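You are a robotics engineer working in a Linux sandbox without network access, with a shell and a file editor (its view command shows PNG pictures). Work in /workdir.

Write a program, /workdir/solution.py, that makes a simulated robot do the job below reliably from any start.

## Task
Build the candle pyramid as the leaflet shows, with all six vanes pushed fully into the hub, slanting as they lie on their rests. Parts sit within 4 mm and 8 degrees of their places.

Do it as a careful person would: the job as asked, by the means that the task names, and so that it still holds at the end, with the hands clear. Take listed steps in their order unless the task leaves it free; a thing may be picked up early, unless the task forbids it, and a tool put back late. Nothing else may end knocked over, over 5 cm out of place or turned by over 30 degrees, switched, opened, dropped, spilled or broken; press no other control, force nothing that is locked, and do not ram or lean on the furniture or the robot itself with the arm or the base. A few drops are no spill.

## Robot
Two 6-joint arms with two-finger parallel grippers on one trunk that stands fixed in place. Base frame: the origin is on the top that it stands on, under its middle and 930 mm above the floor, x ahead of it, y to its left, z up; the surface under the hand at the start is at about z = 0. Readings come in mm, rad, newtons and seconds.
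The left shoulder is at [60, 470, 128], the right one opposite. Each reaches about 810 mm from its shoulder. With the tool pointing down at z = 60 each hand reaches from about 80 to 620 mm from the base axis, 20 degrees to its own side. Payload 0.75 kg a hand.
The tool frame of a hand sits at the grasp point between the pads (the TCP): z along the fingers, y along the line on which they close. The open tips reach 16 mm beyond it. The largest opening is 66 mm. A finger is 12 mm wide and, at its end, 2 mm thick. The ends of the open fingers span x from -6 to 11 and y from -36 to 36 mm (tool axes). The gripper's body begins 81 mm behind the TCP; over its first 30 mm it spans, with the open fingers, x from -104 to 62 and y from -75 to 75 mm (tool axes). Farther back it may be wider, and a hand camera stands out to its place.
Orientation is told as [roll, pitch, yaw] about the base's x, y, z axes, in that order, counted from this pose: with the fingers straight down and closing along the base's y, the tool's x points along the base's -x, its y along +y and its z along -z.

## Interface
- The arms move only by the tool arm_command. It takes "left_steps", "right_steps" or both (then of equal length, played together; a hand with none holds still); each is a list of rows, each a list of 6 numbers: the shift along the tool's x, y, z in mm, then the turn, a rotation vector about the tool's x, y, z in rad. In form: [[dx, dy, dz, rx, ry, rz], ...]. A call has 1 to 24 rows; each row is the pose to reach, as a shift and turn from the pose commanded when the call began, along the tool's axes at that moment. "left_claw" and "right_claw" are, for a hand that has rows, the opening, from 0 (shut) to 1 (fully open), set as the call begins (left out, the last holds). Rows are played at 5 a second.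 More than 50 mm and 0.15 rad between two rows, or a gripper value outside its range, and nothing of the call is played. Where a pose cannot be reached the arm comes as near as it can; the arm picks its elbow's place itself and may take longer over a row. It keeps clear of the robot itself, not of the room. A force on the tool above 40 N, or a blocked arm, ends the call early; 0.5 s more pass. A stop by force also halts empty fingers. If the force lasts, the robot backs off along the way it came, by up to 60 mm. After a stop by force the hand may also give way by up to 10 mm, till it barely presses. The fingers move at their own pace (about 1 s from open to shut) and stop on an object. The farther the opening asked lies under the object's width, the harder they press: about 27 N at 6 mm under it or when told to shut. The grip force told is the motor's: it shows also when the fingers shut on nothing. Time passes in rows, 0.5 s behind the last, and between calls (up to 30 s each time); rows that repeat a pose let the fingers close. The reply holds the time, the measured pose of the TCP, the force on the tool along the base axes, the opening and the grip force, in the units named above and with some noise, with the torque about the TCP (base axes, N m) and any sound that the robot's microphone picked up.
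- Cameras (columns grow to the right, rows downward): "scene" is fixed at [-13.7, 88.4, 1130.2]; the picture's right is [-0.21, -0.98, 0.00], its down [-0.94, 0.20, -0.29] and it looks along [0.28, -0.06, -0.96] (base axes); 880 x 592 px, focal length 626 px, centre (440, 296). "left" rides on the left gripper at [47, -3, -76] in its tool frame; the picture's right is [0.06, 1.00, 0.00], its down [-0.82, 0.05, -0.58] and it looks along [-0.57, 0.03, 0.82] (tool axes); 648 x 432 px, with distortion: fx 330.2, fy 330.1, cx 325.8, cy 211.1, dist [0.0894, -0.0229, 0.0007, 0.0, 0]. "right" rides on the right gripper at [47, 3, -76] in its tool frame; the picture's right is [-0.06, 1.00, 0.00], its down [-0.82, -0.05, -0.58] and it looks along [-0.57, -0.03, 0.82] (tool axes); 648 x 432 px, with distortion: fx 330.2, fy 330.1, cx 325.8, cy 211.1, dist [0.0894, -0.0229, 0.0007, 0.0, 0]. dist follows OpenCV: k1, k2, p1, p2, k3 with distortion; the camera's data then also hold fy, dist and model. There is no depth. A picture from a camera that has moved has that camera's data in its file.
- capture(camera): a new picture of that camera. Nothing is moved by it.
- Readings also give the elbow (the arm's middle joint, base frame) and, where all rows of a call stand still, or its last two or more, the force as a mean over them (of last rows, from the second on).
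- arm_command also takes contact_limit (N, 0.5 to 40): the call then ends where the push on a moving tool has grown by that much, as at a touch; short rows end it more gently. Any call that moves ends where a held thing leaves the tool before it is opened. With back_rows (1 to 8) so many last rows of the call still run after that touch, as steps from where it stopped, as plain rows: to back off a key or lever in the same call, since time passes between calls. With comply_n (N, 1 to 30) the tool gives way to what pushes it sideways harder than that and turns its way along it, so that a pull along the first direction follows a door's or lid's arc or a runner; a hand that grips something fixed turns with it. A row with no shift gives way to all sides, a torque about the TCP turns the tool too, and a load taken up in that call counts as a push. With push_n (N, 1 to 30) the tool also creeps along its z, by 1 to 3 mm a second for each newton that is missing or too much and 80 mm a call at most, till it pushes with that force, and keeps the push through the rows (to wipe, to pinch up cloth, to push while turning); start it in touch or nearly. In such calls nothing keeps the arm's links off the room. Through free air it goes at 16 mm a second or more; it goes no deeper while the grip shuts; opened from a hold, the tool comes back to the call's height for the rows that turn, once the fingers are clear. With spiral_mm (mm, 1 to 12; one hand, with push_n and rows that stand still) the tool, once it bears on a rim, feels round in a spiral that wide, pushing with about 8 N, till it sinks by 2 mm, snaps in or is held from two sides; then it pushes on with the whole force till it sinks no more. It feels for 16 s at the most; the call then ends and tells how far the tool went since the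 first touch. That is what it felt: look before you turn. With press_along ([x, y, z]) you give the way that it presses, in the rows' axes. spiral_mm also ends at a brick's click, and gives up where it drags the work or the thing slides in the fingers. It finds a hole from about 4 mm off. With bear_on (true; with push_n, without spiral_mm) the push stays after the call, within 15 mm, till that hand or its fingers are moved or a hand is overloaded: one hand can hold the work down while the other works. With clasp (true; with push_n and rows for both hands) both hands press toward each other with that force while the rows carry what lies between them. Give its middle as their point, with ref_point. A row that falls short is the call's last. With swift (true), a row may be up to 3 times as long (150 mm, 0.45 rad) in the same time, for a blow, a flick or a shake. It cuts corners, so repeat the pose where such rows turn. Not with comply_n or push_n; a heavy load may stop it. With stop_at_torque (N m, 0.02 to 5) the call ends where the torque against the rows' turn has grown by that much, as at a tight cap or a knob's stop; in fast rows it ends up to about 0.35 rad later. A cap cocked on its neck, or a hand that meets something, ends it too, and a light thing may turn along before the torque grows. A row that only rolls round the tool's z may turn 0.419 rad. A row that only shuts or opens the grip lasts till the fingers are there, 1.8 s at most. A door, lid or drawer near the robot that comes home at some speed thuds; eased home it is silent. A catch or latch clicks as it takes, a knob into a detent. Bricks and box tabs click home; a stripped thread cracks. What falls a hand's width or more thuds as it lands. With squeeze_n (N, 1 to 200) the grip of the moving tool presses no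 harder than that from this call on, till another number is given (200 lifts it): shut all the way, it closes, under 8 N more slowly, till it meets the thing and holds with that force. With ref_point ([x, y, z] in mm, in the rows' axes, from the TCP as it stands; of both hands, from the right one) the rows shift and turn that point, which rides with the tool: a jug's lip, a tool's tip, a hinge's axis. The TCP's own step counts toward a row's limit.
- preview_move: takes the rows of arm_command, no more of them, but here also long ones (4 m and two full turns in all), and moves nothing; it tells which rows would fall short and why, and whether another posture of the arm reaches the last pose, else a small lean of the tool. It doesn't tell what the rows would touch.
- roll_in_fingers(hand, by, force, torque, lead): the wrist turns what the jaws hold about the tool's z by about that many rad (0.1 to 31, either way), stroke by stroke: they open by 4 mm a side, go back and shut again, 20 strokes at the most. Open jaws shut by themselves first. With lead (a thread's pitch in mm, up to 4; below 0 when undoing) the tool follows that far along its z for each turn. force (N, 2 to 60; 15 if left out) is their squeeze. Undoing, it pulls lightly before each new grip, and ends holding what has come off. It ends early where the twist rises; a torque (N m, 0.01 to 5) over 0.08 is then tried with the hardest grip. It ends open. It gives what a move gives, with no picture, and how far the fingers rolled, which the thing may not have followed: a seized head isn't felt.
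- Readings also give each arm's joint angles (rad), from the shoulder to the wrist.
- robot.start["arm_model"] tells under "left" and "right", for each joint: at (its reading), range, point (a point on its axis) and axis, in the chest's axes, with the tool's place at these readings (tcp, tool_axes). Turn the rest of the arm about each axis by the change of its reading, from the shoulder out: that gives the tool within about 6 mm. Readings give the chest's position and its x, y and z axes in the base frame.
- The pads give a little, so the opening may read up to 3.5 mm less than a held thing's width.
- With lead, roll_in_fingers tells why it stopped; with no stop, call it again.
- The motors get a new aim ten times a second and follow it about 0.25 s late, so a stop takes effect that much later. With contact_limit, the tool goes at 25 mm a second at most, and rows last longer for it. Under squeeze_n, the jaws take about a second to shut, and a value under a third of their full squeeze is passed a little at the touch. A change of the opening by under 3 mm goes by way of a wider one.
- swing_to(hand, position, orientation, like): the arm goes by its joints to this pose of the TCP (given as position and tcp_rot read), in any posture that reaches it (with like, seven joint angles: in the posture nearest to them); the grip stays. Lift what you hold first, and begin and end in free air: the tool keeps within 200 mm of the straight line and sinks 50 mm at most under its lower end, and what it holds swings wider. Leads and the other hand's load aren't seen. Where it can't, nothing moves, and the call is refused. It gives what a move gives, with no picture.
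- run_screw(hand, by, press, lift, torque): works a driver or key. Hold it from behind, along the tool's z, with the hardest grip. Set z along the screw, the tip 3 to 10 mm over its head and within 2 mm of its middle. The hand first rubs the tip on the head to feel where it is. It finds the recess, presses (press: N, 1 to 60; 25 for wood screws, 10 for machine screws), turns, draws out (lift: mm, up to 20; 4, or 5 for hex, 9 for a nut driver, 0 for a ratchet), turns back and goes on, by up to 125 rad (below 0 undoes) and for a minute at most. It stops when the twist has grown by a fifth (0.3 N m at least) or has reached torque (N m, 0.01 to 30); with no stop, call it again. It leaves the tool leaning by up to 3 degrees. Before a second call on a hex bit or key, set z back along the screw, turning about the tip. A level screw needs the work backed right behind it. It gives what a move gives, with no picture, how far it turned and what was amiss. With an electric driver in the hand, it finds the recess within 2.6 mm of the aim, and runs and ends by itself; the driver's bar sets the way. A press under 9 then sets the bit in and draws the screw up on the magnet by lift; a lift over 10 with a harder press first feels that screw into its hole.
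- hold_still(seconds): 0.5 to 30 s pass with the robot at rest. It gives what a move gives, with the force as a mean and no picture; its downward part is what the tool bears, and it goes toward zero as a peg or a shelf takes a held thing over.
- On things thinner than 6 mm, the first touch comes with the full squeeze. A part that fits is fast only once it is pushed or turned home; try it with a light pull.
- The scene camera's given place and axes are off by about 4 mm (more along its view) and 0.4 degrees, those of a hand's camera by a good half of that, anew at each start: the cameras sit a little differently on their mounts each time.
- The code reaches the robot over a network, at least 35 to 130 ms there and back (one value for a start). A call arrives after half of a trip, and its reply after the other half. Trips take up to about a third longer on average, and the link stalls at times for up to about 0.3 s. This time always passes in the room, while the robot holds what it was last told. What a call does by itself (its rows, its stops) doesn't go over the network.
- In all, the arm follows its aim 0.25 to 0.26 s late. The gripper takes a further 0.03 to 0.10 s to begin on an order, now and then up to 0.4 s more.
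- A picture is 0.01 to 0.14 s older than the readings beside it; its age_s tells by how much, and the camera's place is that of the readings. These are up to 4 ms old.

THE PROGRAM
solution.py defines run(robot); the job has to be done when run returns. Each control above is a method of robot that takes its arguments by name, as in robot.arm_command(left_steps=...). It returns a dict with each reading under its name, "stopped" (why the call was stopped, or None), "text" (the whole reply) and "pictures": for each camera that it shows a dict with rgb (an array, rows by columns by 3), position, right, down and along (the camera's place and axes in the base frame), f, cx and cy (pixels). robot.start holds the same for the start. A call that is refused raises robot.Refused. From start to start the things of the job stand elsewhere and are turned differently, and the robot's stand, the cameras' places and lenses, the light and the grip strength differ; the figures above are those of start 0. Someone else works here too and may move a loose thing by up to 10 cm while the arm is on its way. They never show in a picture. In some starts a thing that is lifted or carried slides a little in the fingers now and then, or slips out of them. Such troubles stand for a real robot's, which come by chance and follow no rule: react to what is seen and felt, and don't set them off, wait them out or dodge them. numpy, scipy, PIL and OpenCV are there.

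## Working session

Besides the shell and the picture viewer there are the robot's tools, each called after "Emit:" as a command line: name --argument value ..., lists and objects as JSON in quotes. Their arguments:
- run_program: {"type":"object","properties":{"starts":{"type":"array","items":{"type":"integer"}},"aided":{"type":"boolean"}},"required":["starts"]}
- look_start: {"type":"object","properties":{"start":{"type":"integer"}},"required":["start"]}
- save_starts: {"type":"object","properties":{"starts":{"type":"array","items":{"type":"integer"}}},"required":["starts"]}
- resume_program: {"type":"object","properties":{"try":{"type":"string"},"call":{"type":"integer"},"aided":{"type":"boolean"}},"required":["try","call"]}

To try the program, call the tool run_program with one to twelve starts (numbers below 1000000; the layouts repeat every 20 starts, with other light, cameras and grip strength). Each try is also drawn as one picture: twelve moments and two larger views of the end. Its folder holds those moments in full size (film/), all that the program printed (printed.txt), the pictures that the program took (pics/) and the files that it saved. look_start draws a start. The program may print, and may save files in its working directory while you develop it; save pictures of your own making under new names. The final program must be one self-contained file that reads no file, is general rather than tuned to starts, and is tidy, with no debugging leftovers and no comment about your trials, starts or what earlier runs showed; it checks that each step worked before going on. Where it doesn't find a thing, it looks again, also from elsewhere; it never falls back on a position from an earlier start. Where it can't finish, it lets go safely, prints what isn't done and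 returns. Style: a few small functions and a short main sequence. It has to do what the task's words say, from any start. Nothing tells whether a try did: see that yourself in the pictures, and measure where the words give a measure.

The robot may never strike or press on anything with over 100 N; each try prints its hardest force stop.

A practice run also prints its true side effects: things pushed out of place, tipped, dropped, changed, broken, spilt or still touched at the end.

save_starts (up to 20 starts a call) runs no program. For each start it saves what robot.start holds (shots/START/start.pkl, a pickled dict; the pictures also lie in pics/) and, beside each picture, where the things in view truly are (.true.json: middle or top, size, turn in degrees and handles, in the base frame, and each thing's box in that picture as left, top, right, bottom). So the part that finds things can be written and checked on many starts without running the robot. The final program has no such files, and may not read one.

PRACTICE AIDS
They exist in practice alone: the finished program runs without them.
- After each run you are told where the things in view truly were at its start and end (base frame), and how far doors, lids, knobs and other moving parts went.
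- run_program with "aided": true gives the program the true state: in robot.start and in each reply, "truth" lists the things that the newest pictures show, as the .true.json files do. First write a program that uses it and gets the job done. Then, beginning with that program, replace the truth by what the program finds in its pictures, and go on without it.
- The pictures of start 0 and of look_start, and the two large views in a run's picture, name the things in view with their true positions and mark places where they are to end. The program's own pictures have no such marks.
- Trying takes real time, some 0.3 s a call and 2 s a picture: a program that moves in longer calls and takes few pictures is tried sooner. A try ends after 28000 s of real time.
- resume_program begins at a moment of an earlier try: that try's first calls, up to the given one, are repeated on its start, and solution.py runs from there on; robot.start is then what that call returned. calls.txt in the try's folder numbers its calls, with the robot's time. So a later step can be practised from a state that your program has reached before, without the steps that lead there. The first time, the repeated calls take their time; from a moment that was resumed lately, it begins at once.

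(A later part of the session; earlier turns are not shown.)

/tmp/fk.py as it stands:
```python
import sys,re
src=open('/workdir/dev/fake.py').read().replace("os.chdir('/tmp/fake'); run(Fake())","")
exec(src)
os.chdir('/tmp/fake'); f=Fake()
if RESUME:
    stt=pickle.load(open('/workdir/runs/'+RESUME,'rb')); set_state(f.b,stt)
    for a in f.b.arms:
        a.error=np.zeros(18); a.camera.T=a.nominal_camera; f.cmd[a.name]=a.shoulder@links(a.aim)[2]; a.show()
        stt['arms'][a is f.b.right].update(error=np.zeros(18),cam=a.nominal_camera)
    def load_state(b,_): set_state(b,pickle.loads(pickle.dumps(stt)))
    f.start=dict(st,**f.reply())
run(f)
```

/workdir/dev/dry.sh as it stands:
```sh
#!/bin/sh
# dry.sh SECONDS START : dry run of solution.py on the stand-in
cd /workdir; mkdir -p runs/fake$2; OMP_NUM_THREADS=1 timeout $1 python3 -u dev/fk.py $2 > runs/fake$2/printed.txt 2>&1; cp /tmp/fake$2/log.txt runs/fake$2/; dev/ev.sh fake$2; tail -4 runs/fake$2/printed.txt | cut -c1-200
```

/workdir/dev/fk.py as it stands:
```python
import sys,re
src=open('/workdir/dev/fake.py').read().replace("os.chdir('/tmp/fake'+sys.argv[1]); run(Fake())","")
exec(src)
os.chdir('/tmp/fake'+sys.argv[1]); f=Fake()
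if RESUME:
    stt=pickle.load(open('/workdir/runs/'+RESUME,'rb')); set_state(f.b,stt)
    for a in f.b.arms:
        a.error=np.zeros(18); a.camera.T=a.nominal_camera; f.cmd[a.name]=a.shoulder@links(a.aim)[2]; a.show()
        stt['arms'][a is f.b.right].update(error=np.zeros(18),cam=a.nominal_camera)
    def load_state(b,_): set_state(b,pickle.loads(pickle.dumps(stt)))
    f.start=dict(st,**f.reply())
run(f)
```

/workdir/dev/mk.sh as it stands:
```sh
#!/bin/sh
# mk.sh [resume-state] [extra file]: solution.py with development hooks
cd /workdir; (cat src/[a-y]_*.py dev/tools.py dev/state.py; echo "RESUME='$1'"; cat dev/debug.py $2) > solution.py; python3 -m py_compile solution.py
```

```bash
cd /workdir; export OMP_NUM_THREADS=1; dev/mk.sh "" dev/x_drop.py; (dev/dry.sh 570 10 > /tmp/d1 2>&1 &) ; dev/dry.sh 570 3 > /tmp/d2 2>&1; sleep 3; grep -hE '<[^s]|staging|DROP|###|Err' /tmp/d1 /tmp/d2 | cut -c1-200; tail -qn2 /tmp/d1 /tmp/d2 | cut -c1-150
```

```text
#### fake10
tur0 c35 t44: raz91/lean50/dn g4.5 <swing DROP turntable [-110.  135.  147.]> <the turntable left the fingers>
tur0 c51 t77: <holes tur -8.9> laz156/lean52/up g4.5 > 6.6 -0.1 T-0.1
sin4 c148 t192: laz-60/lean35/dn g18.5 <swing DROP singer [-178. -141.   73.]> g18.5 <holes tur 120.5> <the left arm cannot reach>
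sin2 c194 t250: idF idF <the singer is not where it was seen>
pil6 c269 t348: laz-105/lean35/dn g18.5 <swing DROP pillar [ 61. 179. 139.]> <the pillar left the fingers>
hub1 c414 t538: raz-45/lean35/dn g13.9 <swing DROP hub [ 106. -241.  159.]> <the hub left the fingers>
hub1 c429 t562: lNONE <staging None cpu8.2> <no grasp for the hub>
hub1 c434 t569: raz39/lean14/dn g0.0 <the fingers shut to 0.0 mm on the hub>
hub1 c448 t592: laz-80/lean13/up g0.0 <the fingers shut to 0.0 mm on the hub>
hub1 c463 t621: raz56/lean9/up g0.0 <the fingers shut to 0.0 mm on the hub>
hub1 c477 t647: laz43/lean16/up g0.0 <the fingers shut to 0.0 mm on the hub>
hub1 c492 t678: laz-112/lean20/dn g0.0 <the fingers shut to 0.0 mm on the hub>
hub1 c505 t700: raz72/lean12/dn g0.0 <the fingers shut to 0.0 mm on the hub>
hub1 c519 t726: laz-57/lean23/up g0.0 <the fingers shut to 0.0 mm on the hub>
hub1 c534 t755: laz-112/lean20/dn g0.0 <the fingers shut to 0.0 mm on the hub> <Stopped: the hub step could not be finished> <Not in place: 1 x hub, 6 x vane>
#### fake3
tur0 c35 t45: laz148/lean35/dn g4.5 <swing DROP turntable [-59.  41. 104.]> <the turntable left the fingers>
tur0 c50 t77: <holes tur -2.5> raz157/lean38/up <staging 11 cpu46.5> raz180/lean40/up g4.5 <holes tur 3.0> raz159/lean48/up g4.5 > 6.6 0.0 T0.0
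sin2 c101 t153: raz-94/lean28/up g18.5 <swing DROP singer [  4. -73. 270.]> <the singer left the fingers>
sin2 c184 t255: <holes tur 1.8> raz109/lean27/dn g18.5 > 4.0 0.1 T-0.0 T-0.1 T-0.2 T-0.1
pil6 c250 t333: laz-105/lean35/dn g18.5 <swing DROP pillar [  9. 310. 165.]> <the pillar left the fingers>
hub1 c392 t519: raz-58/lean36/dn g13.9 <swing DROP hub [  93. -154.  175.]> <the hub left the fingers>
hub1 c407 t548: lNONE <staging None cpu7.7> <no grasp for the hub>
hub1 c412 t555: lNONE <staging None cpu7.6> <no grasp for the hub>
hub1 c414 t556: lNONE <staging None cpu5.7> <no grasp for the hub>
hub1 c416 t558: lNONE <staging None cpu7.5> <no grasp for the hub>
hub1 c418 t560: lNONE <staging None cpu7.8> <no grasp for the hub>
hub1 c420 t562: lNONE <staging None cpu7.6> <no grasp for the hub>
hub1 c422 t566: lNONE <staging None cpu7.3> <no grasp for the hub>
hub1 c424 t568: lNONE <staging None cpu7.6> <no grasp for the hub>
hub1 c426 t569: lNONE <staging None cpu7.6> <no grasp for the hub> <Stopped: the hub step could not be finished> <Not in place: 1 x hub, 6 x vane>
Stopped: the hub step could not be finished
Not in place: 1 x hub, 6 x vane
Stopped: the hub step could not be finished
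Not in place: 1 x hub, 6 x vane
```

Emit:
run_program --starts '[101,102,104,105,107,109,110,111,114,116,118,119]'

```text
start 101: the program ran to its end; ended at 109 s after 58 calls; force stops 0; side effects: none; picture: runs/020_start101/film.png
truly, at the start (base frame, mm): green turntable middle [132.0, 232.0, 84.0], turned 13.0 degrees; carol singer middle [404.0, -155.0, 42.0], turned -1.0 degrees; carol singer middle [398.0, -212.0, 42.0], turned 38.0 degrees; carol singer middle [399.0, -354.0, 42.0], turned -170.0 degrees; turned pillar middle [280.0, 335.0, 81.0], turned -90.0 degrees; turned pillar middle [340.0, 335.0, 81.0], turned -90.0 degrees; turned pillar middle [400.0, 335.0, 81.0], turned -90.0 degrees; roof cross middle [422.0, 205.0, 18.0], turned -45.0 degrees; vane hub middle [443.0, -413.0, 20.0], turned 38.0 degrees; pyramid vane middle [209.0, -195.0, 30.0], turned -91.0 degrees; pyramid vane middle [209.0, -327.0, 30.0], turned -91.0 degrees; pyramid vane middle [279.0, -195.0, 30.0], turned -91.0 degrees; pyramid vane middle [279.0, -327.0, 30.0], turned -91.0 degrees; pyramid vane middle [349.0, -195.0, 30.0], turned -91.0 degrees; pyramid vane middle [349.0, -327.0, 30.0], turned -91.0 degrees; pyramid base middle [310.0, -10.0, 27.0], turned -90.0 degrees
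truly, at the end (base frame, mm): green turntable middle [144.0, 183.0, 84.0], turned 29.0 degrees; carol singer middle [404.0, -155.0, 42.0], turned -1.0 degrees; carol singer middle [398.0, -212.0, 42.0], turned 38.0 degrees; carol singer middle [399.0, -354.0, 42.0], turned -170.0 degrees; turned pillar middle [220.0, 335.0, 81.0], turned -90.0 degrees; turned pillar middle [280.0, 335.0, 81.0], turned -90.0 degrees; turned pillar middle [340.0, 335.0, 81.0], turned -90.0 degrees; turned pillar middle [400.0, 335.0, 81.0], turned -90.0 degrees; roof cross middle [422.0, 205.0, 18.0], turned -45.0 degrees; vane hub middle [443.0, -413.0, 20.0], turned 38.0 degrees; pyramid vane middle [209.0, -195.0, 30.0], turned -91.0 degrees; pyramid vane middle [209.0, -327.0, 30.0], turned -91.0 degrees; pyramid vane middle [279.0, -195.0, 30.0], turned -91.0 degrees; pyramid vane middle [279.0, -327.0, 30.0], turned -91.0 degrees; pyramid vane middle [349.0, -195.0, 30.0], turned -91.0 degrees; pyramid vane middle [349.0, -327.0, 30.0], turned -91.0 degrees
Stopped Traceback (most recent call last):
  File "solution.py", line 2297, in build
    try: _build(bench)
         ~~~~~~^^^^^^^
  File "solution.py", line 2139, in build
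    fit_group(bench, group)
    ~~~~~~~~~^^^^^^^^^^^^^^
  File "solution.py", line 2124, in fit_group
    act(bench, part)
    ~~~^^^^^^^^^^^^^
  File "solution.py", line 2284, in fit_part
    save_state(bench,'before %s %d'%(part.kind.name,bench.parts.index(part))); return _fp(bench,part)
                                                                                      ~~~^^^^^^^^^^^^
  File "solution.py", line 1993, in fit_part
    {VANE: VaneInsertion, CROSS: ShaftInsertion, HUB: ShaftInsertion}.get(part.kind, Insertion)(bench, arm, place).run()
    ~~~~~~~~~~~~~~~~~~~~~~~~~~~~~~~~~~~~~~~~~~~~~~~~~~~~~~~~~~~~~~~~~~~~~~~~~~~~~~~~~~~~~~~~~~~~~~~~~~~~~~~~~~~~~~~~~~^^
  File "solution.py", line 1852, in run
    short = self.push_on(place.shortfall(self.seat, part)[0]) if inside else self.enter()
                                                                             ~~~~~~~~~~^^
  File "solution.py", line 1829, in enter
    go(self.bench, self.arm, self.tool_for(self.lead(32)))
    ~~^^^^^^^^^^^^^^^^^^^^^^^^^^^^^^^^^^^^^^^^^^^^^^^^^^^^
  File "solution.py", line 2340, in go
    f=F.parts[bench.parts.index(p)]; f.ride(None); R=f.kind.lies[-1] if f.kind is not VANE else rot(rad(-30)*X)
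      ^^^^^^^
AttributeError: 'function' object has no attribute 'parts'

Stopped: 'function' object has no attribute 'parts'
Not in place: 1 x turntable, 1 x hub, 3 x singer, 4 x pillar, 1 x cross, 6 x vane

start 102: the program ran to its end; ended at 115 s after 64 calls; force stops 0; side effects: none; picture: runs/020_start102/film.png
truly, at the start (base frame, mm): green turntable middle [119.0, 195.0, 79.0], turned 88.0 degrees; carol singer middle [447.0, -384.0, 10.0], turned -170.0 degrees; carol singer middle [163.0, -229.0, 42.0], turned 7.0 degrees; carol singer middle [407.0, -155.0, 42.0], turned 147.0 degrees; turned pillar middle [220.0, 385.0, 81.0], turned -90.0 degrees; turned pillar middle [280.0, 385.0, 81.0], turned -90.0 degrees; turned pillar middle [340.0, 385.0, 81.0], turned -90.0 degrees; turned pillar middle [400.0, 385.0, 81.0], turned -90.0 degrees; roof cross middle [422.0, 255.0, 18.0], turned -45.0 degrees; vane hub middle [125.0, -308.0, 20.0], turned -45.0 degrees; pyramid vane middle [209.0, -145.0, 30.0], turned -91.0 degrees; pyramid vane middle [209.0, -277.0, 30.0], turned -91.0 degrees; pyramid vane middle [279.0, -145.0, 30.0], turned -91.0 degrees; pyramid vane middle [279.0, -277.0, 30.0], turned -91.0 degrees; pyramid vane middle [349.0, -145.0, 30.0], turned -91.0 degrees; pyramid vane middle [349.0, -277.0, 30.0], turned -91.0 degrees
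truly, at the end (base frame, mm): green turntable middle [153.0, 59.0, 85.0], turned 108.0 degrees; carol singer middle [447.0, -384.0, 10.0], turned -170.0 degrees; carol singer middle [163.0, -229.0, 42.0], turned 7.0 degrees; carol singer middle [407.0, -155.0, 42.0], turned 147.0 degrees; turned pillar middle [220.0, 385.0, 81.0], turned -90.0 degrees; turned pillar middle [280.0, 385.0, 81.0], turned -90.0 degrees; turned pillar middle [340.0, 385.0, 81.0], turned -90.0 degrees; turned pillar middle [400.0, 385.0, 81.0], turned -90.0 degrees; roof cross middle [422.0, 255.0, 18.0], turned -45.0 degrees; vane hub middle [125.0, -308.0, 20.0], turned -45.0 degrees; pyramid vane middle [209.0, -145.0, 30.0], turned -91.0 degrees; pyramid vane middle [209.0, -277.0, 30.0], turned -91.0 degrees; pyramid vane middle [279.0, -145.0, 30.0], turned -91.0 degrees; pyramid vane middle [279.0, -277.0, 30.0], turned -91.0 degrees; pyramid vane middle [349.0, -145.0, 30.0], turned -91.0 degrees; pyramid vane middle [349.0, -277.0, 30.0], turned -91.0 degrees
Stopped Traceback (most recent call last):
  File "solution.py", line 2297, in build
    try: _build(bench)
         ~~~~~~^^^^^^^
  File "solution.py", line 2139, in build
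    fit_group(bench, group)
    ~~~~~~~~~^^^^^^^^^^^^^^
  File "solution.py", line 2124, in fit_group
    act(bench, part)
    ~~~^^^^^^^^^^^^^
  File "solution.py", line 2284, in fit_part
    save_state(bench,'before %s %d'%(part.kind.name,bench.parts.index(part))); return _fp(bench,part)
                                                                                      ~~~^^^^^^^^^^^^
  File "solution.py", line 1993, in fit_part
    {VANE: VaneInsertion, CROSS: ShaftInsertion, HUB: ShaftInsertion}.get(part.kind, Insertion)(bench, arm, place).run()
    ~~~~~~~~~~~~~~~~~~~~~~~~~~~~~~~~~~~~~~~~~~~~~~~~~~~~~~~~~~~~~~~~~~~~~~~~~~~~~~~~~~~~~~~~~~~~~~~~~~~~~~~~~~~~~~~~~~^^
  File "solution.py", line 1852, in run
    short = self.push_on(place.shortfall(self.seat, part)[0]) if inside else self.enter()
                                                                             ~~~~~~~~~~^^
  File "solution.py", line 1829, in enter
    go(self.bench, self.arm, self.tool_for(self.lead(32)))
    ~~^^^^^^^^^^^^^^^^^^^^^^^^^^^^^^^^^^^^^^^^^^^^^^^^^^^^
  File "solution.py", line 2340, in go
    f=F.parts[bench.parts.index(p)]; f.ride(None); R=f.kind.lies[-1] if f.kind is not VANE else rot(rad(-30)*X)
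      ^^^^^^^
AttributeError: 'function' object has no attribute 'parts'

Stopped: 'function' object has no attribute 'parts'
Not in place: 1 x turntable, 1 x hub, 3 x singer, 4 x pillar, 1 x cross, 6 x vane

start 104: the program ran to its end; ended at 102 s after 57 calls; force stops 0; side effects: none; picture: runs/020_start104/film.png
truly, at the start (base frame, mm): green turntable middle [144.0, 244.0, 84.0], turned 168.0 degrees; carol singer middle [132.0, -100.0, 30.0], turned 87.0 degrees; carol singer middle [310.0, -385.0, 30.0], turned -52.0 degrees; carol singer middle [444.0, -58.0, 42.0], turned -96.0 degrees; turned pillar middle [220.0, 385.0, 81.0], turned -90.0 degrees; turned pillar middle [280.0, 385.0, 81.0], turned -90.0 degrees; turned pillar middle [340.0, 385.0, 81.0], turned -90.0 degrees; turned pillar middle [400.0, 385.0, 81.0], turned -90.0 degrees; roof cross middle [422.0, 255.0, 18.0], turned -45.0 degrees; vane hub middle [442.0, -345.0, 29.0], turned 123.0 degrees; pyramid vane middle [209.0, -145.0, 30.0], turned -91.0 degrees; pyramid vane middle [209.0, -277.0, 30.0], turned -91.0 degrees; pyramid vane middle [279.0, -145.0, 30.0], turned -91.0 degrees; pyramid vane middle [279.0, -277.0, 30.0], turned -91.0 degrees; pyramid vane middle [349.0, -145.0, 30.0], turned -91.0 degrees; pyramid vane middle [349.0, -277.0, 30.0], turned -91.0 degrees
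truly, at the end (base frame, mm): green turntable middle [202.0, 166.0, 89.0], turned -163.0 degrees; carol singer middle [132.0, -100.0, 30.0], turned 87.0 degrees; carol singer middle [310.0, -385.0, 30.0], turned -52.0 degrees; carol singer middle [444.0, -58.0, 42.0], turned -96.0 degrees; turned pillar middle [220.0, 385.0, 81.0], turned -90.0 degrees; turned pillar middle [280.0, 385.0, 81.0], turned -90.0 degrees; turned pillar middle [340.0, 385.0, 81.0], turned -90.0 degrees; turned pillar middle [400.0, 385.0, 81.0], turned -90.0 degrees; roof cross middle [422.0, 255.0, 18.0], turned -45.0 degrees; vane hub middle [442.0, -345.0, 29.0], turned 123.0 degrees; pyramid vane middle [209.0, -145.0, 30.0], turned -91.0 degrees; pyramid vane middle [209.0, -277.0, 30.0], turned -91.0 degrees; pyramid vane middle [279.0, -145.0, 30.0], turned -91.0 degrees; pyramid vane middle [279.0, -277.0, 30.0], turned -91.0 degrees; pyramid vane middle [349.0, -145.0, 30.0], turned -91.0 degrees; pyramid vane middle [349.0, -277.0, 30.0], turned -91.0 degrees
Stopped Traceback (most recent call last):
  File "solution.py", line 2297, in build
    try: _build(bench)
         ~~~~~~^^^^^^^
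  File "solution.py", line 2139, in build
    fit_group(bench, group)
    ~~~~~~~~~^^^^^^^^^^^^^^
  File "solution.py", line 2124, in fit_group
    act(bench, part)
    ~~~^^^^^^^^^^^^^
  File "solution.py", line 2284, in fit_part
    save_state(bench,'before %s %d'%(part.kind.name,bench.parts.index(part))); return _fp(bench,part)
                                                                                      ~~~^^^^^^^^^^^^
  File "solution.py", line 1993, in fit_part
    {VANE: VaneInsertion, CROSS: ShaftInsertion, HUB: ShaftInsertion}.get(part.kind, Insertion)(bench, arm, place).run()
    ~~~~~~~~~~~~~~~~~~~~~~~~~~~~~~~~~~~~~~~~~~~~~~~~~~~~~~~~~~~~~~~~~~~~~~~~~~~~~~~~~~~~~~~~~~~~~~~~~~~~~~~~~~~~~~~~~~^^
  File "solution.py", line 1852, in run
    short = self.push_on(place.shortfall(self.seat, part)[0]) if inside else self.enter()
                                                                             ~~~~~~~~~~^^
  File "solution.py", line 1829, in enter
    go(self.bench, self.arm, self.tool_for(self.lead(32)))
    ~~^^^^^^^^^^^^^^^^^^^^^^^^^^^^^^^^^^^^^^^^^^^^^^^^^^^^
  File "solution.py", line 2340, in go
    f=F.parts[bench.parts.index(p)]; f.ride(None); R=f.kind.lies[-1] if f.kind is not VANE else rot(rad(-30)*X)
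      ^^^^^^^
AttributeError: 'function' object has no attribute 'parts'

Stopped: 'function' object has no attribute 'parts'
Not in place: 1 x turntable, 1 x hub, 3 x singer, 4 x pillar, 1 x cross, 6 x vane

start 105: the program ran to its end; ended at 99 s after 58 calls; force stops 0; side effects: none; picture: runs/020_start105/film.png
truly, at the start (base frame, mm): green turntable middle [111.0, 144.0, 77.0], turned 3.0 degrees; carol singer middle [337.0, -364.0, 30.0], turned -115.0 degrees; carol singer middle [401.0, -191.0, 42.0], turned 87.0 degrees; carol singer middle [445.0, -292.0, 42.0], turned 88.0 degrees; turned pillar middle [220.0, 385.0, 81.0], turned -90.0 degrees; turned pillar middle [280.0, 385.0, 81.0], turned -90.0 degrees; turned pillar middle [340.0, 385.0, 81.0], turned -90.0 degrees; turned pillar middle [400.0, 385.0, 81.0], turned -90.0 degrees; roof cross middle [422.0, 255.0, 18.0], turned -45.0 degrees; vane hub middle [431.0, -375.0, 20.0], turned 76.0 degrees; pyramid vane middle [209.0, -145.0, 30.0], turned -91.0 degrees; pyramid vane middle [209.0, -277.0, 30.0], turned -91.0 degrees; pyramid vane middle [279.0, -145.0, 30.0], turned -91.0 degrees; pyramid vane middle [279.0, -277.0, 30.0], turned -91.0 degrees; pyramid vane middle [349.0, -145.0, 30.0], turned -91.0 degrees; pyramid vane middle [349.0, -277.0, 30.0], turned -91.0 degrees
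truly, at the end (base frame, mm): green turntable middle [205.0, 119.0, 99.0], turned 70.0 degrees; carol singer middle [337.0, -364.0, 30.0], turned -115.0 degrees; carol singer middle [401.0, -191.0, 42.0], turned 87.0 degrees; carol singer middle [445.0, -292.0, 42.0], turned 88.0 degrees; turned pillar middle [220.0, 385.0, 81.0], turned -90.0 degrees; turned pillar middle [280.0, 385.0, 81.0], turned -90.0 degrees; turned pillar middle [340.0, 385.0, 81.0], turned -90.0 degrees; turned pillar middle [400.0, 385.0, 81.0], turned -90.0 degrees; roof cross middle [422.0, 255.0, 18.0], turned -45.0 degrees; vane hub middle [431.0, -375.0, 20.0], turned 76.0 degrees; pyramid vane middle [209.0, -145.0, 30.0], turned -91.0 degrees; pyramid vane middle [209.0, -277.0, 30.0], turned -91.0 degrees; pyramid vane middle [279.0, -145.0, 30.0], turned -91.0 degrees; pyramid vane middle [279.0, -277.0, 30.0], turned -91.0 degrees; pyramid vane middle [349.0, -145.0, 30.0], turned -91.0 degrees; pyramid vane middle [349.0, -277.0, 30.0], turned -91.0 degrees
Stopped Traceback (most recent call last):
  File "solution.py", line 2297, in build
    try: _build(bench)
         ~~~~~~^^^^^^^
  File "solution.py", line 2139, in build
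    fit_group(bench, group)
    ~~~~~~~~~^^^^^^^^^^^^^^
  File "solution.py", line 2124, in fit_group
    act(bench, part)
    ~~~^^^^^^^^^^^^^
  File "solution.py", line 2284, in fit_part
    save_state(bench,'before %s %d'%(part.kind.name,bench.parts.index(part))); return _fp(bench,part)
                                                                                      ~~~^^^^^^^^^^^^
  File "solution.py", line 1993, in fit_part
    {VANE: VaneInsertion, CROSS: ShaftInsertion, HUB: ShaftInsertion}.get(part.kind, Insertion)(bench, arm, place).run()
    ~~~~~~~~~~~~~~~~~~~~~~~~~~~~~~~~~~~~~~~~~~~~~~~~~~~~~~~~~~~~~~~~~~~~~~~~~~~~~~~~~~~~~~~~~~~~~~~~~~~~~~~~~~~~~~~~~~^^
  File "solution.py", line 1852, in run
    short = self.push_on(place.shortfall(self.seat, part)[0]) if inside else self.enter()
                                                                             ~~~~~~~~~~^^
  File "solution.py", line 1829, in enter
    go(self.bench, self.arm, self.tool_for(self.lead(32)))
    ~~^^^^^^^^^^^^^^^^^^^^^^^^^^^^^^^^^^^^^^^^^^^^^^^^^^^^
  File "solution.py", line 2340, in go
    f=F.parts[bench.parts.index(p)]; f.ride(None); R=f.kind.lies[-1] if f.kind is not VANE else rot(rad(-30)*X)
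      ^^^^^^^
AttributeError: 'function' object has no attribute 'parts'

Stopped: 'function' object has no attribute 'parts'
Not in place: 1 x turntable, 1 x hub, 3 x singer, 4 x pillar, 1 x cross, 6 x vane

start 107: the program ran to its end; ended at 97 s after 57 calls; force stops 0; side effects: none; picture: runs/020_start107/film.png
truly, at the start (base frame, mm): green turntable middle [290.0, 145.0, 94.0], turned -90.0 degrees; carol singer middle [454.0, -225.0, 42.0], turned 60.0 degrees; carol singer middle [546.0, -248.0, 22.0], turned -90.0 degrees; carol singer middle [465.0, -291.0, 42.0], turned -139.0 degrees; turned pillar middle [270.0, 285.0, 81.0], turned -90.0 degrees; turned pillar middle [330.0, 285.0, 81.0], turned -90.0 degrees; turned pillar middle [390.0, 285.0, 81.0], turned -90.0 degrees; turned pillar middle [450.0, 285.0, 81.0], turned -90.0 degrees; roof cross middle [472.0, 155.0, 18.0], turned -45.0 degrees; vane hub middle [493.0, -476.0, 20.0], turned -100.0 degrees; pyramid vane middle [259.0, -245.0, 30.0], turned -91.0 degrees; pyramid vane middle [259.0, -377.0, 30.0], turned -91.0 degrees; pyramid vane middle [329.0, -245.0, 30.0], turned -91.0 degrees; pyramid vane middle [329.0, -377.0, 30.0], turned -91.0 degrees; pyramid vane middle [399.0, -245.0, 30.0], turned -91.0 degrees; pyramid vane middle [399.0, -377.0, 30.0], turned -91.0 degrees
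truly, at the end (base frame, mm): green turntable middle [332.0, -3.0, 111.0], turned -122.0 degrees; carol singer middle [454.0, -225.0, 42.0], turned 60.0 degrees; carol singer middle [546.0, -248.0, 22.0], turned -90.0 degrees; turned pillar middle [270.0, 285.0, 81.0], turned -90.0 degrees; turned pillar middle [330.0, 285.0, 81.0], turned -90.0 degrees; turned pillar middle [390.0, 285.0, 81.0], turned -90.0 degrees; turned pillar middle [450.0, 285.0, 81.0], turned -90.0 degrees; roof cross middle [472.0, 155.0, 18.0], turned -45.0 degrees; vane hub middle [493.0, -476.0, 20.0], turned -100.0 degrees; pyramid vane middle [259.0, -245.0, 30.0], turned -91.0 degrees; pyramid vane middle [259.0, -377.0, 30.0], turned -91.0 degrees; pyramid vane middle [329.0, -245.0, 30.0], turned -91.0 degrees; pyramid vane middle [329.0, -377.0, 30.0], turned -91.0 degrees; pyramid vane middle [399.0, -245.0, 30.0], turned -91.0 degrees; pyramid vane middle [399.0, -377.0, 30.0], turned -91.0 degrees; long cardboard box middle [390.0, -780.0, 100.0], turned -178.0 degrees
Stopped Traceback (most recent call last):
  File "solution.py", line 2297, in build
    try: _build(bench)
         ~~~~~~^^^^^^^
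  File "solution.py", line 2139, in build
    fit_group(bench, group)
    ~~~~~~~~~^^^^^^^^^^^^^^
  File "solution.py", line 2124, in fit_group
    act(bench, part)
    ~~~^^^^^^^^^^^^^
  File "solution.py", line 2284, in fit_part
    save_state(bench,'before %s %d'%(part.kind.name,bench.parts.index(part))); return _fp(bench,part)
                                                                                      ~~~^^^^^^^^^^^^
  File "solution.py", line 1993, in fit_part
    {VANE: VaneInsertion, CROSS: ShaftInsertion, HUB: ShaftInsertion}.get(part.kind, Insertion)(bench, arm, place).run()
    ~~~~~~~~~~~~~~~~~~~~~~~~~~~~~~~~~~~~~~~~~~~~~~~~~~~~~~~~~~~~~~~~~~~~~~~~~~~~~~~~~~~~~~~~~~~~~~~~~~~~~~~~~~~~~~~~~~^^
  File "solution.py", line 1852, in run
    short = self.push_on(place.shortfall(self.seat, part)[0]) if inside else self.enter()
                                                                             ~~~~~~~~~~^^
  File "solution.py", line 1829, in enter
    go(self.bench, self.arm, self.tool_for(self.lead(32)))
    ~~^^^^^^^^^^^^^^^^^^^^^^^^^^^^^^^^^^^^^^^^^^^^^^^^^^^^
  File "solution.py", line 2340, in go
    f=F.parts[bench.parts.index(p)]; f.ride(None); R=f.kind.lies[-1] if f.kind is not VANE else rot(rad(-30)*X)
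      ^^^^^^^
AttributeError: 'function' object has no attribute 'parts'

Stopped: 'function' object has no attribute 'parts'
Not in place: 1 x turntable, 1 x hub, 3 x singer, 4 x pillar, 1 x cross, 6 x vane

start 109: the program ran to its end; ended at 94 s after 57 calls; force stops 0; side effects: none; picture: runs/020_start109/film.png
truly, at the start (base frame, mm): green turntable middle [196.0, 208.0, 79.0], turned -111.0 degrees; carol singer middle [505.0, -24.0, 42.0], turned -140.0 degrees; carol singer middle [213.0, -272.0, 42.0], turned -26.0 degrees; carol singer middle [490.0, -260.0, 45.0], turned -90.0 degrees; turned pillar middle [270.0, 335.0, 81.0], turned -90.0 degrees; turned pillar middle [330.0, 335.0, 81.0], turned -90.0 degrees; turned pillar middle [390.0, 335.0, 81.0], turned -90.0 degrees; turned pillar middle [450.0, 335.0, 81.0], turned -90.0 degrees; roof cross middle [472.0, 205.0, 18.0], turned -45.0 degrees; vane hub middle [189.0, -356.0, 26.0], turned 59.0 degrees; pyramid vane middle [259.0, -195.0, 30.0], turned -91.0 degrees; pyramid vane middle [259.0, -327.0, 30.0], turned -91.0 degrees; pyramid vane middle [329.0, -195.0, 30.0], turned -91.0 degrees; pyramid vane middle [329.0, -327.0, 30.0], turned -91.0 degrees; pyramid vane middle [399.0, -195.0, 30.0], turned -91.0 degrees; pyramid vane middle [399.0, -327.0, 30.0], turned -91.0 degrees
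truly, at the end (base frame, mm): green turntable middle [423.0, 71.0, 105.0], turned -21.0 degrees; carol singer middle [505.0, -24.0, 42.0], turned -140.0 degrees; carol singer middle [213.0, -272.0, 42.0], turned -26.0 degrees; carol singer middle [490.0, -260.0, 45.0], turned -90.0 degrees; turned pillar middle [270.0, 335.0, 81.0], turned -90.0 degrees; turned pillar middle [330.0, 335.0, 81.0], turned -90.0 degrees; turned pillar middle [390.0, 335.0, 81.0], turned -90.0 degrees; turned pillar middle [450.0, 335.0, 81.0], turned -90.0 degrees; roof cross middle [472.0, 205.0, 18.0], turned -45.0 degrees; vane hub middle [189.0, -356.0, 26.0], turned 59.0 degrees; pyramid vane middle [259.0, -195.0, 30.0], turned -91.0 degrees; pyramid vane middle [259.0, -327.0, 30.0], turned -91.0 degrees; pyramid vane middle [329.0, -195.0, 30.0], turned -91.0 degrees; pyramid vane middle [329.0, -327.0, 30.0], turned -91.0 degrees; pyramid vane middle [399.0, -195.0, 30.0], turned -91.0 degrees; pyramid vane middle [399.0, -327.0, 30.0], turned -91.0 degrees
Stopped Traceback (most recent call last):
  File "solution.py", line 2297, in build
    try: _build(bench)
         ~~~~~~^^^^^^^
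  File "solution.py", line 2139, in build
    fit_group(bench, group)
    ~~~~~~~~~^^^^^^^^^^^^^^
  File "solution.py", line 2124, in fit_group
    act(bench, part)
    ~~~^^^^^^^^^^^^^
  File "solution.py", line 2284, in fit_part
    save_state(bench,'before %s %d'%(part.kind.name,bench.parts.index(part))); return _fp(bench,part)
                                                                                      ~~~^^^^^^^^^^^^
  File "solution.py", line 1993, in fit_part
    {VANE: VaneInsertion, CROSS: ShaftInsertion, HUB: ShaftInsertion}.get(part.kind, Insertion)(bench, arm, place).run()
    ~~~~~~~~~~~~~~~~~~~~~~~~~~~~~~~~~~~~~~~~~~~~~~~~~~~~~~~~~~~~~~~~~~~~~~~~~~~~~~~~~~~~~~~~~~~~~~~~~~~~~~~~~~~~~~~~~~^^
  File "solution.py", line 1852, in run
    short = self.push_on(place.shortfall(self.seat, part)[0]) if inside else self.enter()
                                                                             ~~~~~~~~~~^^
  File "solution.py", line 1829, in enter
    go(self.bench, self.arm, self.tool_for(self.lead(32)))
    ~~^^^^^^^^^^^^^^^^^^^^^^^^^^^^^^^^^^^^^^^^^^^^^^^^^^^^
  File "solution.py", line 2340, in go
    f=F.parts[bench.parts.index(p)]; f.ride(None); R=f.kind.lies[-1] if f.kind is not VANE else rot(rad(-30)*X)
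      ^^^^^^^
AttributeError: 'function' object has no attribute 'parts'

Stopped: 'function' object has no attribute 'parts'
Not in place: 1 x turntable, 1 x hub, 3 x singer, 4 x pillar, 1 x cross, 6 x vane

start 110: the program ran to its end; ended at 104 s after 59 calls; force stops 0; side effects: none; picture: runs/020_start110/film.png
truly, at the start (base frame, mm): green turntable middle [204.0, 236.0, 84.0], turned -90.0 degrees; carol singer middle [160.0, -168.0, 30.0], turned -38.0 degrees; carol singer middle [492.0, -427.0, 10.0], turned 0.0 degrees; carol singer middle [164.0, -377.0, 10.0], turned 92.0 degrees; turned pillar middle [270.0, 335.0, 81.0], turned -90.0 degrees; turned pillar middle [330.0, 335.0, 81.0], turned -90.0 degrees; turned pillar middle [390.0, 335.0, 81.0], turned -90.0 degrees; turned pillar middle [450.0, 335.0, 81.0], turned -90.0 degrees; roof cross middle [472.0, 205.0, 18.0], turned -45.0 degrees; vane hub middle [490.0, -335.0, 32.0], turned -90.0 degrees; pyramid vane middle [259.0, -195.0, 30.0], turned -91.0 degrees; pyramid vane middle [259.0, -327.0, 30.0], turned -91.0 degrees; pyramid vane middle [329.0, -195.0, 30.0], turned -91.0 degrees; pyramid vane middle [329.0, -327.0, 30.0], turned -91.0 degrees; pyramid vane middle [399.0, -195.0, 30.0], turned -91.0 degrees; pyramid vane middle [399.0, -327.0, 30.0], turned -91.0 degrees
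truly, at the end (base frame, mm): green turntable middle [286.0, 120.0, 90.0], turned -47.0 degrees; carol singer middle [160.0, -168.0, 30.0], turned -38.0 degrees; carol singer middle [492.0, -427.0, 10.0], turned 0.0 degrees; carol singer middle [164.0, -377.0, 10.0], turned 92.0 degrees; turned pillar middle [270.0, 335.0, 81.0], turned -90.0 degrees; turned pillar middle [330.0, 335.0, 81.0], turned -90.0 degrees; turned pillar middle [390.0, 335.0, 81.0], turned -90.0 degrees; turned pillar middle [450.0, 335.0, 81.0], turned -90.0 degrees; roof cross middle [472.0, 205.0, 18.0], turned -45.0 degrees; vane hub middle [490.0, -335.0, 32.0], turned -90.0 degrees; pyramid vane middle [259.0, -195.0, 30.0], turned -91.0 degrees; pyramid vane middle [259.0, -327.0, 30.0], turned -91.0 degrees; pyramid vane middle [329.0, -195.0, 30.0], turned -91.0 degrees; pyramid vane middle [329.0, -327.0, 30.0], turned -91.0 degrees; pyramid vane middle [399.0, -195.0, 30.0], turned -91.0 degrees; pyramid vane middle [399.0, -327.0, 30.0], turned -91.0 degrees
Stopped Traceback (most recent call last):
  File "solution.py", line 2297, in build
    try: _build(bench)
         ~~~~~~^^^^^^^
  File "solution.py", line 2139, in build
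    fit_group(bench, group)
    ~~~~~~~~~^^^^^^^^^^^^^^
  File "solution.py", line 2124, in fit_group
    act(bench, part)
    ~~~^^^^^^^^^^^^^
  File "solution.py", line 2284, in fit_part
    save_state(bench,'before %s %d'%(part.kind.name,bench.parts.index(part))); return _fp(bench,part)
                                                                                      ~~~^^^^^^^^^^^^
  File "solution.py", line 1993, in fit_part
    {VANE: VaneInsertion, CROSS: ShaftInsertion, HUB: ShaftInsertion}.get(part.kind, Insertion)(bench, arm, place).run()
    ~~~~~~~~~~~~~~~~~~~~~~~~~~~~~~~~~~~~~~~~~~~~~~~~~~~~~~~~~~~~~~~~~~~~~~~~~~~~~~~~~~~~~~~~~~~~~~~~~~~~~~~~~~~~~~~~~~^^
  File "solution.py", line 1852, in run
    short = self.push_on(place.shortfall(self.seat, part)[0]) if inside else self.enter()
                                                                             ~~~~~~~~~~^^
  File "solution.py", line 1829, in enter
    go(self.bench, self.arm, self.tool_for(self.lead(32)))
    ~~^^^^^^^^^^^^^^^^^^^^^^^^^^^^^^^^^^^^^^^^^^^^^^^^^^^^
  File "solution.py", line 2340, in go
    f=F.parts[bench.parts.index(p)]; f.ride(None); R=f.kind.lies[-1] if f.kind is not VANE else rot(rad(-30)*X)
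      ^^^^^^^
AttributeError: 'function' object has no attribute 'parts'

Stopped: 'function' object has no attribute 'parts'
Not in place: 1 x turntable, 1 x hub, 3 x singer, 4 x pillar, 1 x cross, 6 x vane

start 111: the program ran to its end; ended at 100 s after 58 calls; force stops 0; side effects: none; picture: runs/020_start111/film.png
truly, at the start (base frame, mm): green turntable middle [145.0, 249.0, 84.0], turned 124.0 degrees; carol singer middle [440.0, -90.0, 45.0], turned -90.0 degrees; carol singer middle [452.0, -43.0, 42.0], turned 15.0 degrees; turned pillar middle [220.0, 385.0, 81.0], turned -90.0 degrees; turned pillar middle [340.0, 385.0, 81.0], turned -90.0 degrees; turned pillar middle [400.0, 385.0, 81.0], turned -90.0 degrees; roof cross middle [422.0, 255.0, 18.0], turned -45.0 degrees; vane hub middle [127.0, -323.0, 20.0], turned -170.0 degrees; pyramid vane middle [209.0, -145.0, 30.0], turned -91.0 degrees; pyramid vane middle [209.0, -277.0, 30.0], turned -91.0 degrees; pyramid vane middle [279.0, -145.0, 30.0], turned -91.0 degrees; pyramid vane middle [279.0, -277.0, 30.0], turned -91.0 degrees; pyramid vane middle [349.0, -145.0, 30.0], turned -91.0 degrees; pyramid vane middle [349.0, -277.0, 30.0], turned -91.0 degrees; pyramid base middle [310.0, 40.0, 27.0], turned -90.0 degrees; pyramid parts board middle [340.0, 40.0, 18.0], turned -90.0 degrees
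truly, at the end (base frame, mm): green turntable middle [277.0, 70.0, 110.0], turned -143.0 degrees; carol singer middle [440.0, -90.0, 45.0], turned -90.0 degrees; carol singer middle [448.0, -332.0, 42.0], turned 89.0 degrees; carol singer middle [452.0, -43.0, 42.0], turned 15.0 degrees; turned pillar middle [220.0, 385.0, 81.0], turned -90.0 degrees; turned pillar middle [280.0, 385.0, 81.0], turned -90.0 degrees; turned pillar middle [340.0, 385.0, 81.0], turned -90.0 degrees; turned pillar middle [400.0, 385.0, 81.0], turned -90.0 degrees; roof cross middle [422.0, 255.0, 18.0], turned -45.0 degrees; vane hub middle [127.0, -323.0, 20.0], turned -170.0 degrees; pyramid vane middle [209.0, -145.0, 30.0], turned -91.0 degrees; pyramid vane middle [209.0, -277.0, 30.0], turned -91.0 degrees; pyramid vane middle [279.0, -145.0, 30.0], turned -91.0 degrees; pyramid vane middle [279.0, -277.0, 30.0], turned -91.0 degrees; pyramid vane middle [349.0, -145.0, 30.0], turned -91.0 degrees; pyramid vane middle [349.0, -277.0, 30.0], turned -91.0 degrees
Stopped Traceback (most recent call last):
  File "solution.py", line 2297, in build
    try: _build(bench)
         ~~~~~~^^^^^^^
  File "solution.py", line 2139, in build
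    fit_group(bench, group)
    ~~~~~~~~~^^^^^^^^^^^^^^
  File "solution.py", line 2124, in fit_group
    act(bench, part)
    ~~~^^^^^^^^^^^^^
  File "solution.py", line 2284, in fit_part
    save_state(bench,'before %s %d'%(part.kind.name,bench.parts.index(part))); return _fp(bench,part)
                                                                                      ~~~^^^^^^^^^^^^
  File "solution.py", line 1993, in fit_part
    {VANE: VaneInsertion, CROSS: ShaftInsertion, HUB: ShaftInsertion}.get(part.kind, Insertion)(bench, arm, place).run()
    ~~~~~~~~~~~~~~~~~~~~~~~~~~~~~~~~~~~~~~~~~~~~~~~~~~~~~~~~~~~~~~~~~~~~~~~~~~~~~~~~~~~~~~~~~~~~~~~~~~~~~~~~~~~~~~~~~~^^
  File "solution.py", line 1852, in run
    short = self.push_on(place.shortfall(self.seat, part)[0]) if inside else self.enter()
                                                                             ~~~~~~~~~~^^
  File "solution.py", line 1829, in enter
    go(self.bench, self.arm, self.tool_for(self.lead(32)))
    ~~^^^^^^^^^^^^^^^^^^^^^^^^^^^^^^^^^^^^^^^^^^^^^^^^^^^^
  File "solution.py", line 2340, in go
    f=F.parts[bench.parts.index(p)]; f.ride(None); R=f.kind.lies[-1] if f.kind is not VANE else rot(rad(-30)*X)
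      ^^^^^^^
AttributeError: 'function' object has no attribute 'parts'

Stopped: 'function' object has no attribute 'parts'
Not in place: 1 x turntable, 1 x hub, 3 x singer, 4 x pillar, 1 x cross, 6 x vane

start 114: the program ran to its end; ended at 101 s after 59 calls; force stops 0; side effects: none; picture: runs/020_start114/film.png
truly, at the start (base frame, mm): green turntable middle [141.0, 178.0, 84.0], turned 95.0 degrees; carol singer middle [496.0, -239.0, 22.0], turned -90.0 degrees; carol singer middle [142.0, -201.0, 30.0], turned 10.0 degrees; carol singer middle [496.0, -292.0, 22.0], turned 90.0 degrees; turned pillar middle [220.0, 285.0, 81.0], turned -90.0 degrees; turned pillar middle [280.0, 285.0, 81.0], turned -90.0 degrees; turned pillar middle [340.0, 285.0, 81.0], turned -90.0 degrees; turned pillar middle [400.0, 285.0, 81.0], turned -90.0 degrees; roof cross middle [422.0, 155.0, 18.0], turned -45.0 degrees; vane hub middle [421.0, -468.0, 20.0], turned 41.0 degrees; pyramid vane middle [209.0, -245.0, 30.0], turned -91.0 degrees; pyramid vane middle [209.0, -377.0, 30.0], turned -91.0 degrees; pyramid vane middle [279.0, -245.0, 30.0], turned -91.0 degrees; pyramid vane middle [279.0, -377.0, 30.0], turned -91.0 degrees; pyramid vane middle [349.0, -245.0, 30.0], turned -91.0 degrees; pyramid vane middle [349.0, -377.0, 30.0], turned -91.0 degrees
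truly, at the end (base frame, mm): green turntable middle [136.0, 83.0, 77.0], turned 94.0 degrees; carol singer middle [496.0, -239.0, 22.0], turned -90.0 degrees; carol singer middle [142.0, -201.0, 30.0], turned 10.0 degrees; carol singer middle [496.0, -292.0, 22.0], turned 90.0 degrees; turned pillar middle [220.0, 285.0, 81.0], turned -90.0 degrees; turned pillar middle [280.0, 285.0, 81.0], turned -90.0 degrees; turned pillar middle [340.0, 285.0, 81.0], turned -90.0 degrees; turned pillar middle [400.0, 285.0, 81.0], turned -90.0 degrees; roof cross middle [422.0, 155.0, 18.0], turned -45.0 degrees; vane hub middle [421.0, -468.0, 20.0], turned 41.0 degrees; pyramid vane middle [209.0, -245.0, 30.0], turned -91.0 degrees; pyramid vane middle [209.0, -377.0, 30.0], turned -91.0 degrees; pyramid vane middle [279.0, -245.0, 30.0], turned -91.0 degrees; pyramid vane middle [279.0, -377.0, 30.0], turned -91.0 degrees; pyramid vane middle [349.0, -245.0, 30.0], turned -91.0 degrees; pyramid vane middle [349.0, -377.0, 30.0], turned -91.0 degrees
Stopped Traceback (most recent call last):
  File "solution.py", line 2297, in build
    try: _build(bench)
         ~~~~~~^^^^^^^
  File "solution.py", line 2139, in build
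    fit_group(bench, group)
    ~~~~~~~~~^^^^^^^^^^^^^^
  File "solution.py", line 2124, in fit_group
    act(bench, part)
    ~~~^^^^^^^^^^^^^
  File "solution.py", line 2284, in fit_part
    save_state(bench,'before %s %d'%(part.kind.name,bench.parts.index(part))); return _fp(bench,part)
                                                                                      ~~~^^^^^^^^^^^^
  File "solution.py", line 1993, in fit_part
    {VANE: VaneInsertion, CROSS: ShaftInsertion, HUB: ShaftInsertion}.get(part.kind, Insertion)(bench, arm, place).run()
    ~~~~~~~~~~~~~~~~~~~~~~~~~~~~~~~~~~~~~~~~~~~~~~~~~~~~~~~~~~~~~~~~~~~~~~~~~~~~~~~~~~~~~~~~~~~~~~~~~~~~~~~~~~~~~~~~~~^^
  File "solution.py", line 1852, in run
    short = self.push_on(place.shortfall(self.seat, part)[0]) if inside else self.enter()
                                                                             ~~~~~~~~~~^^
  File "solution.py", line 1829, in enter
    go(self.bench, self.arm, self.tool_for(self.lead(32)))
    ~~^^^^^^^^^^^^^^^^^^^^^^^^^^^^^^^^^^^^^^^^^^^^^^^^^^^^
  File "solution.py", line 2340, in go
    f=F.parts[bench.parts.index(p)]; f.ride(None); R=f.kind.lies[-1] if f.kind is not VANE else rot(rad(-30)*X)
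      ^^^^^^^
AttributeError: 'function' object has no attribute 'parts'

Stopped: 'function' object has no attribute 'parts'
Not in place: 1 x turntable, 1 x hub, 3 x singer, 4 x pillar, 1 x cross, 6 x vane

start 116: the program ran to its end; ended at 102 s after 58 calls; force stops 0; side effects: none; picture: runs/020_start116/film.png
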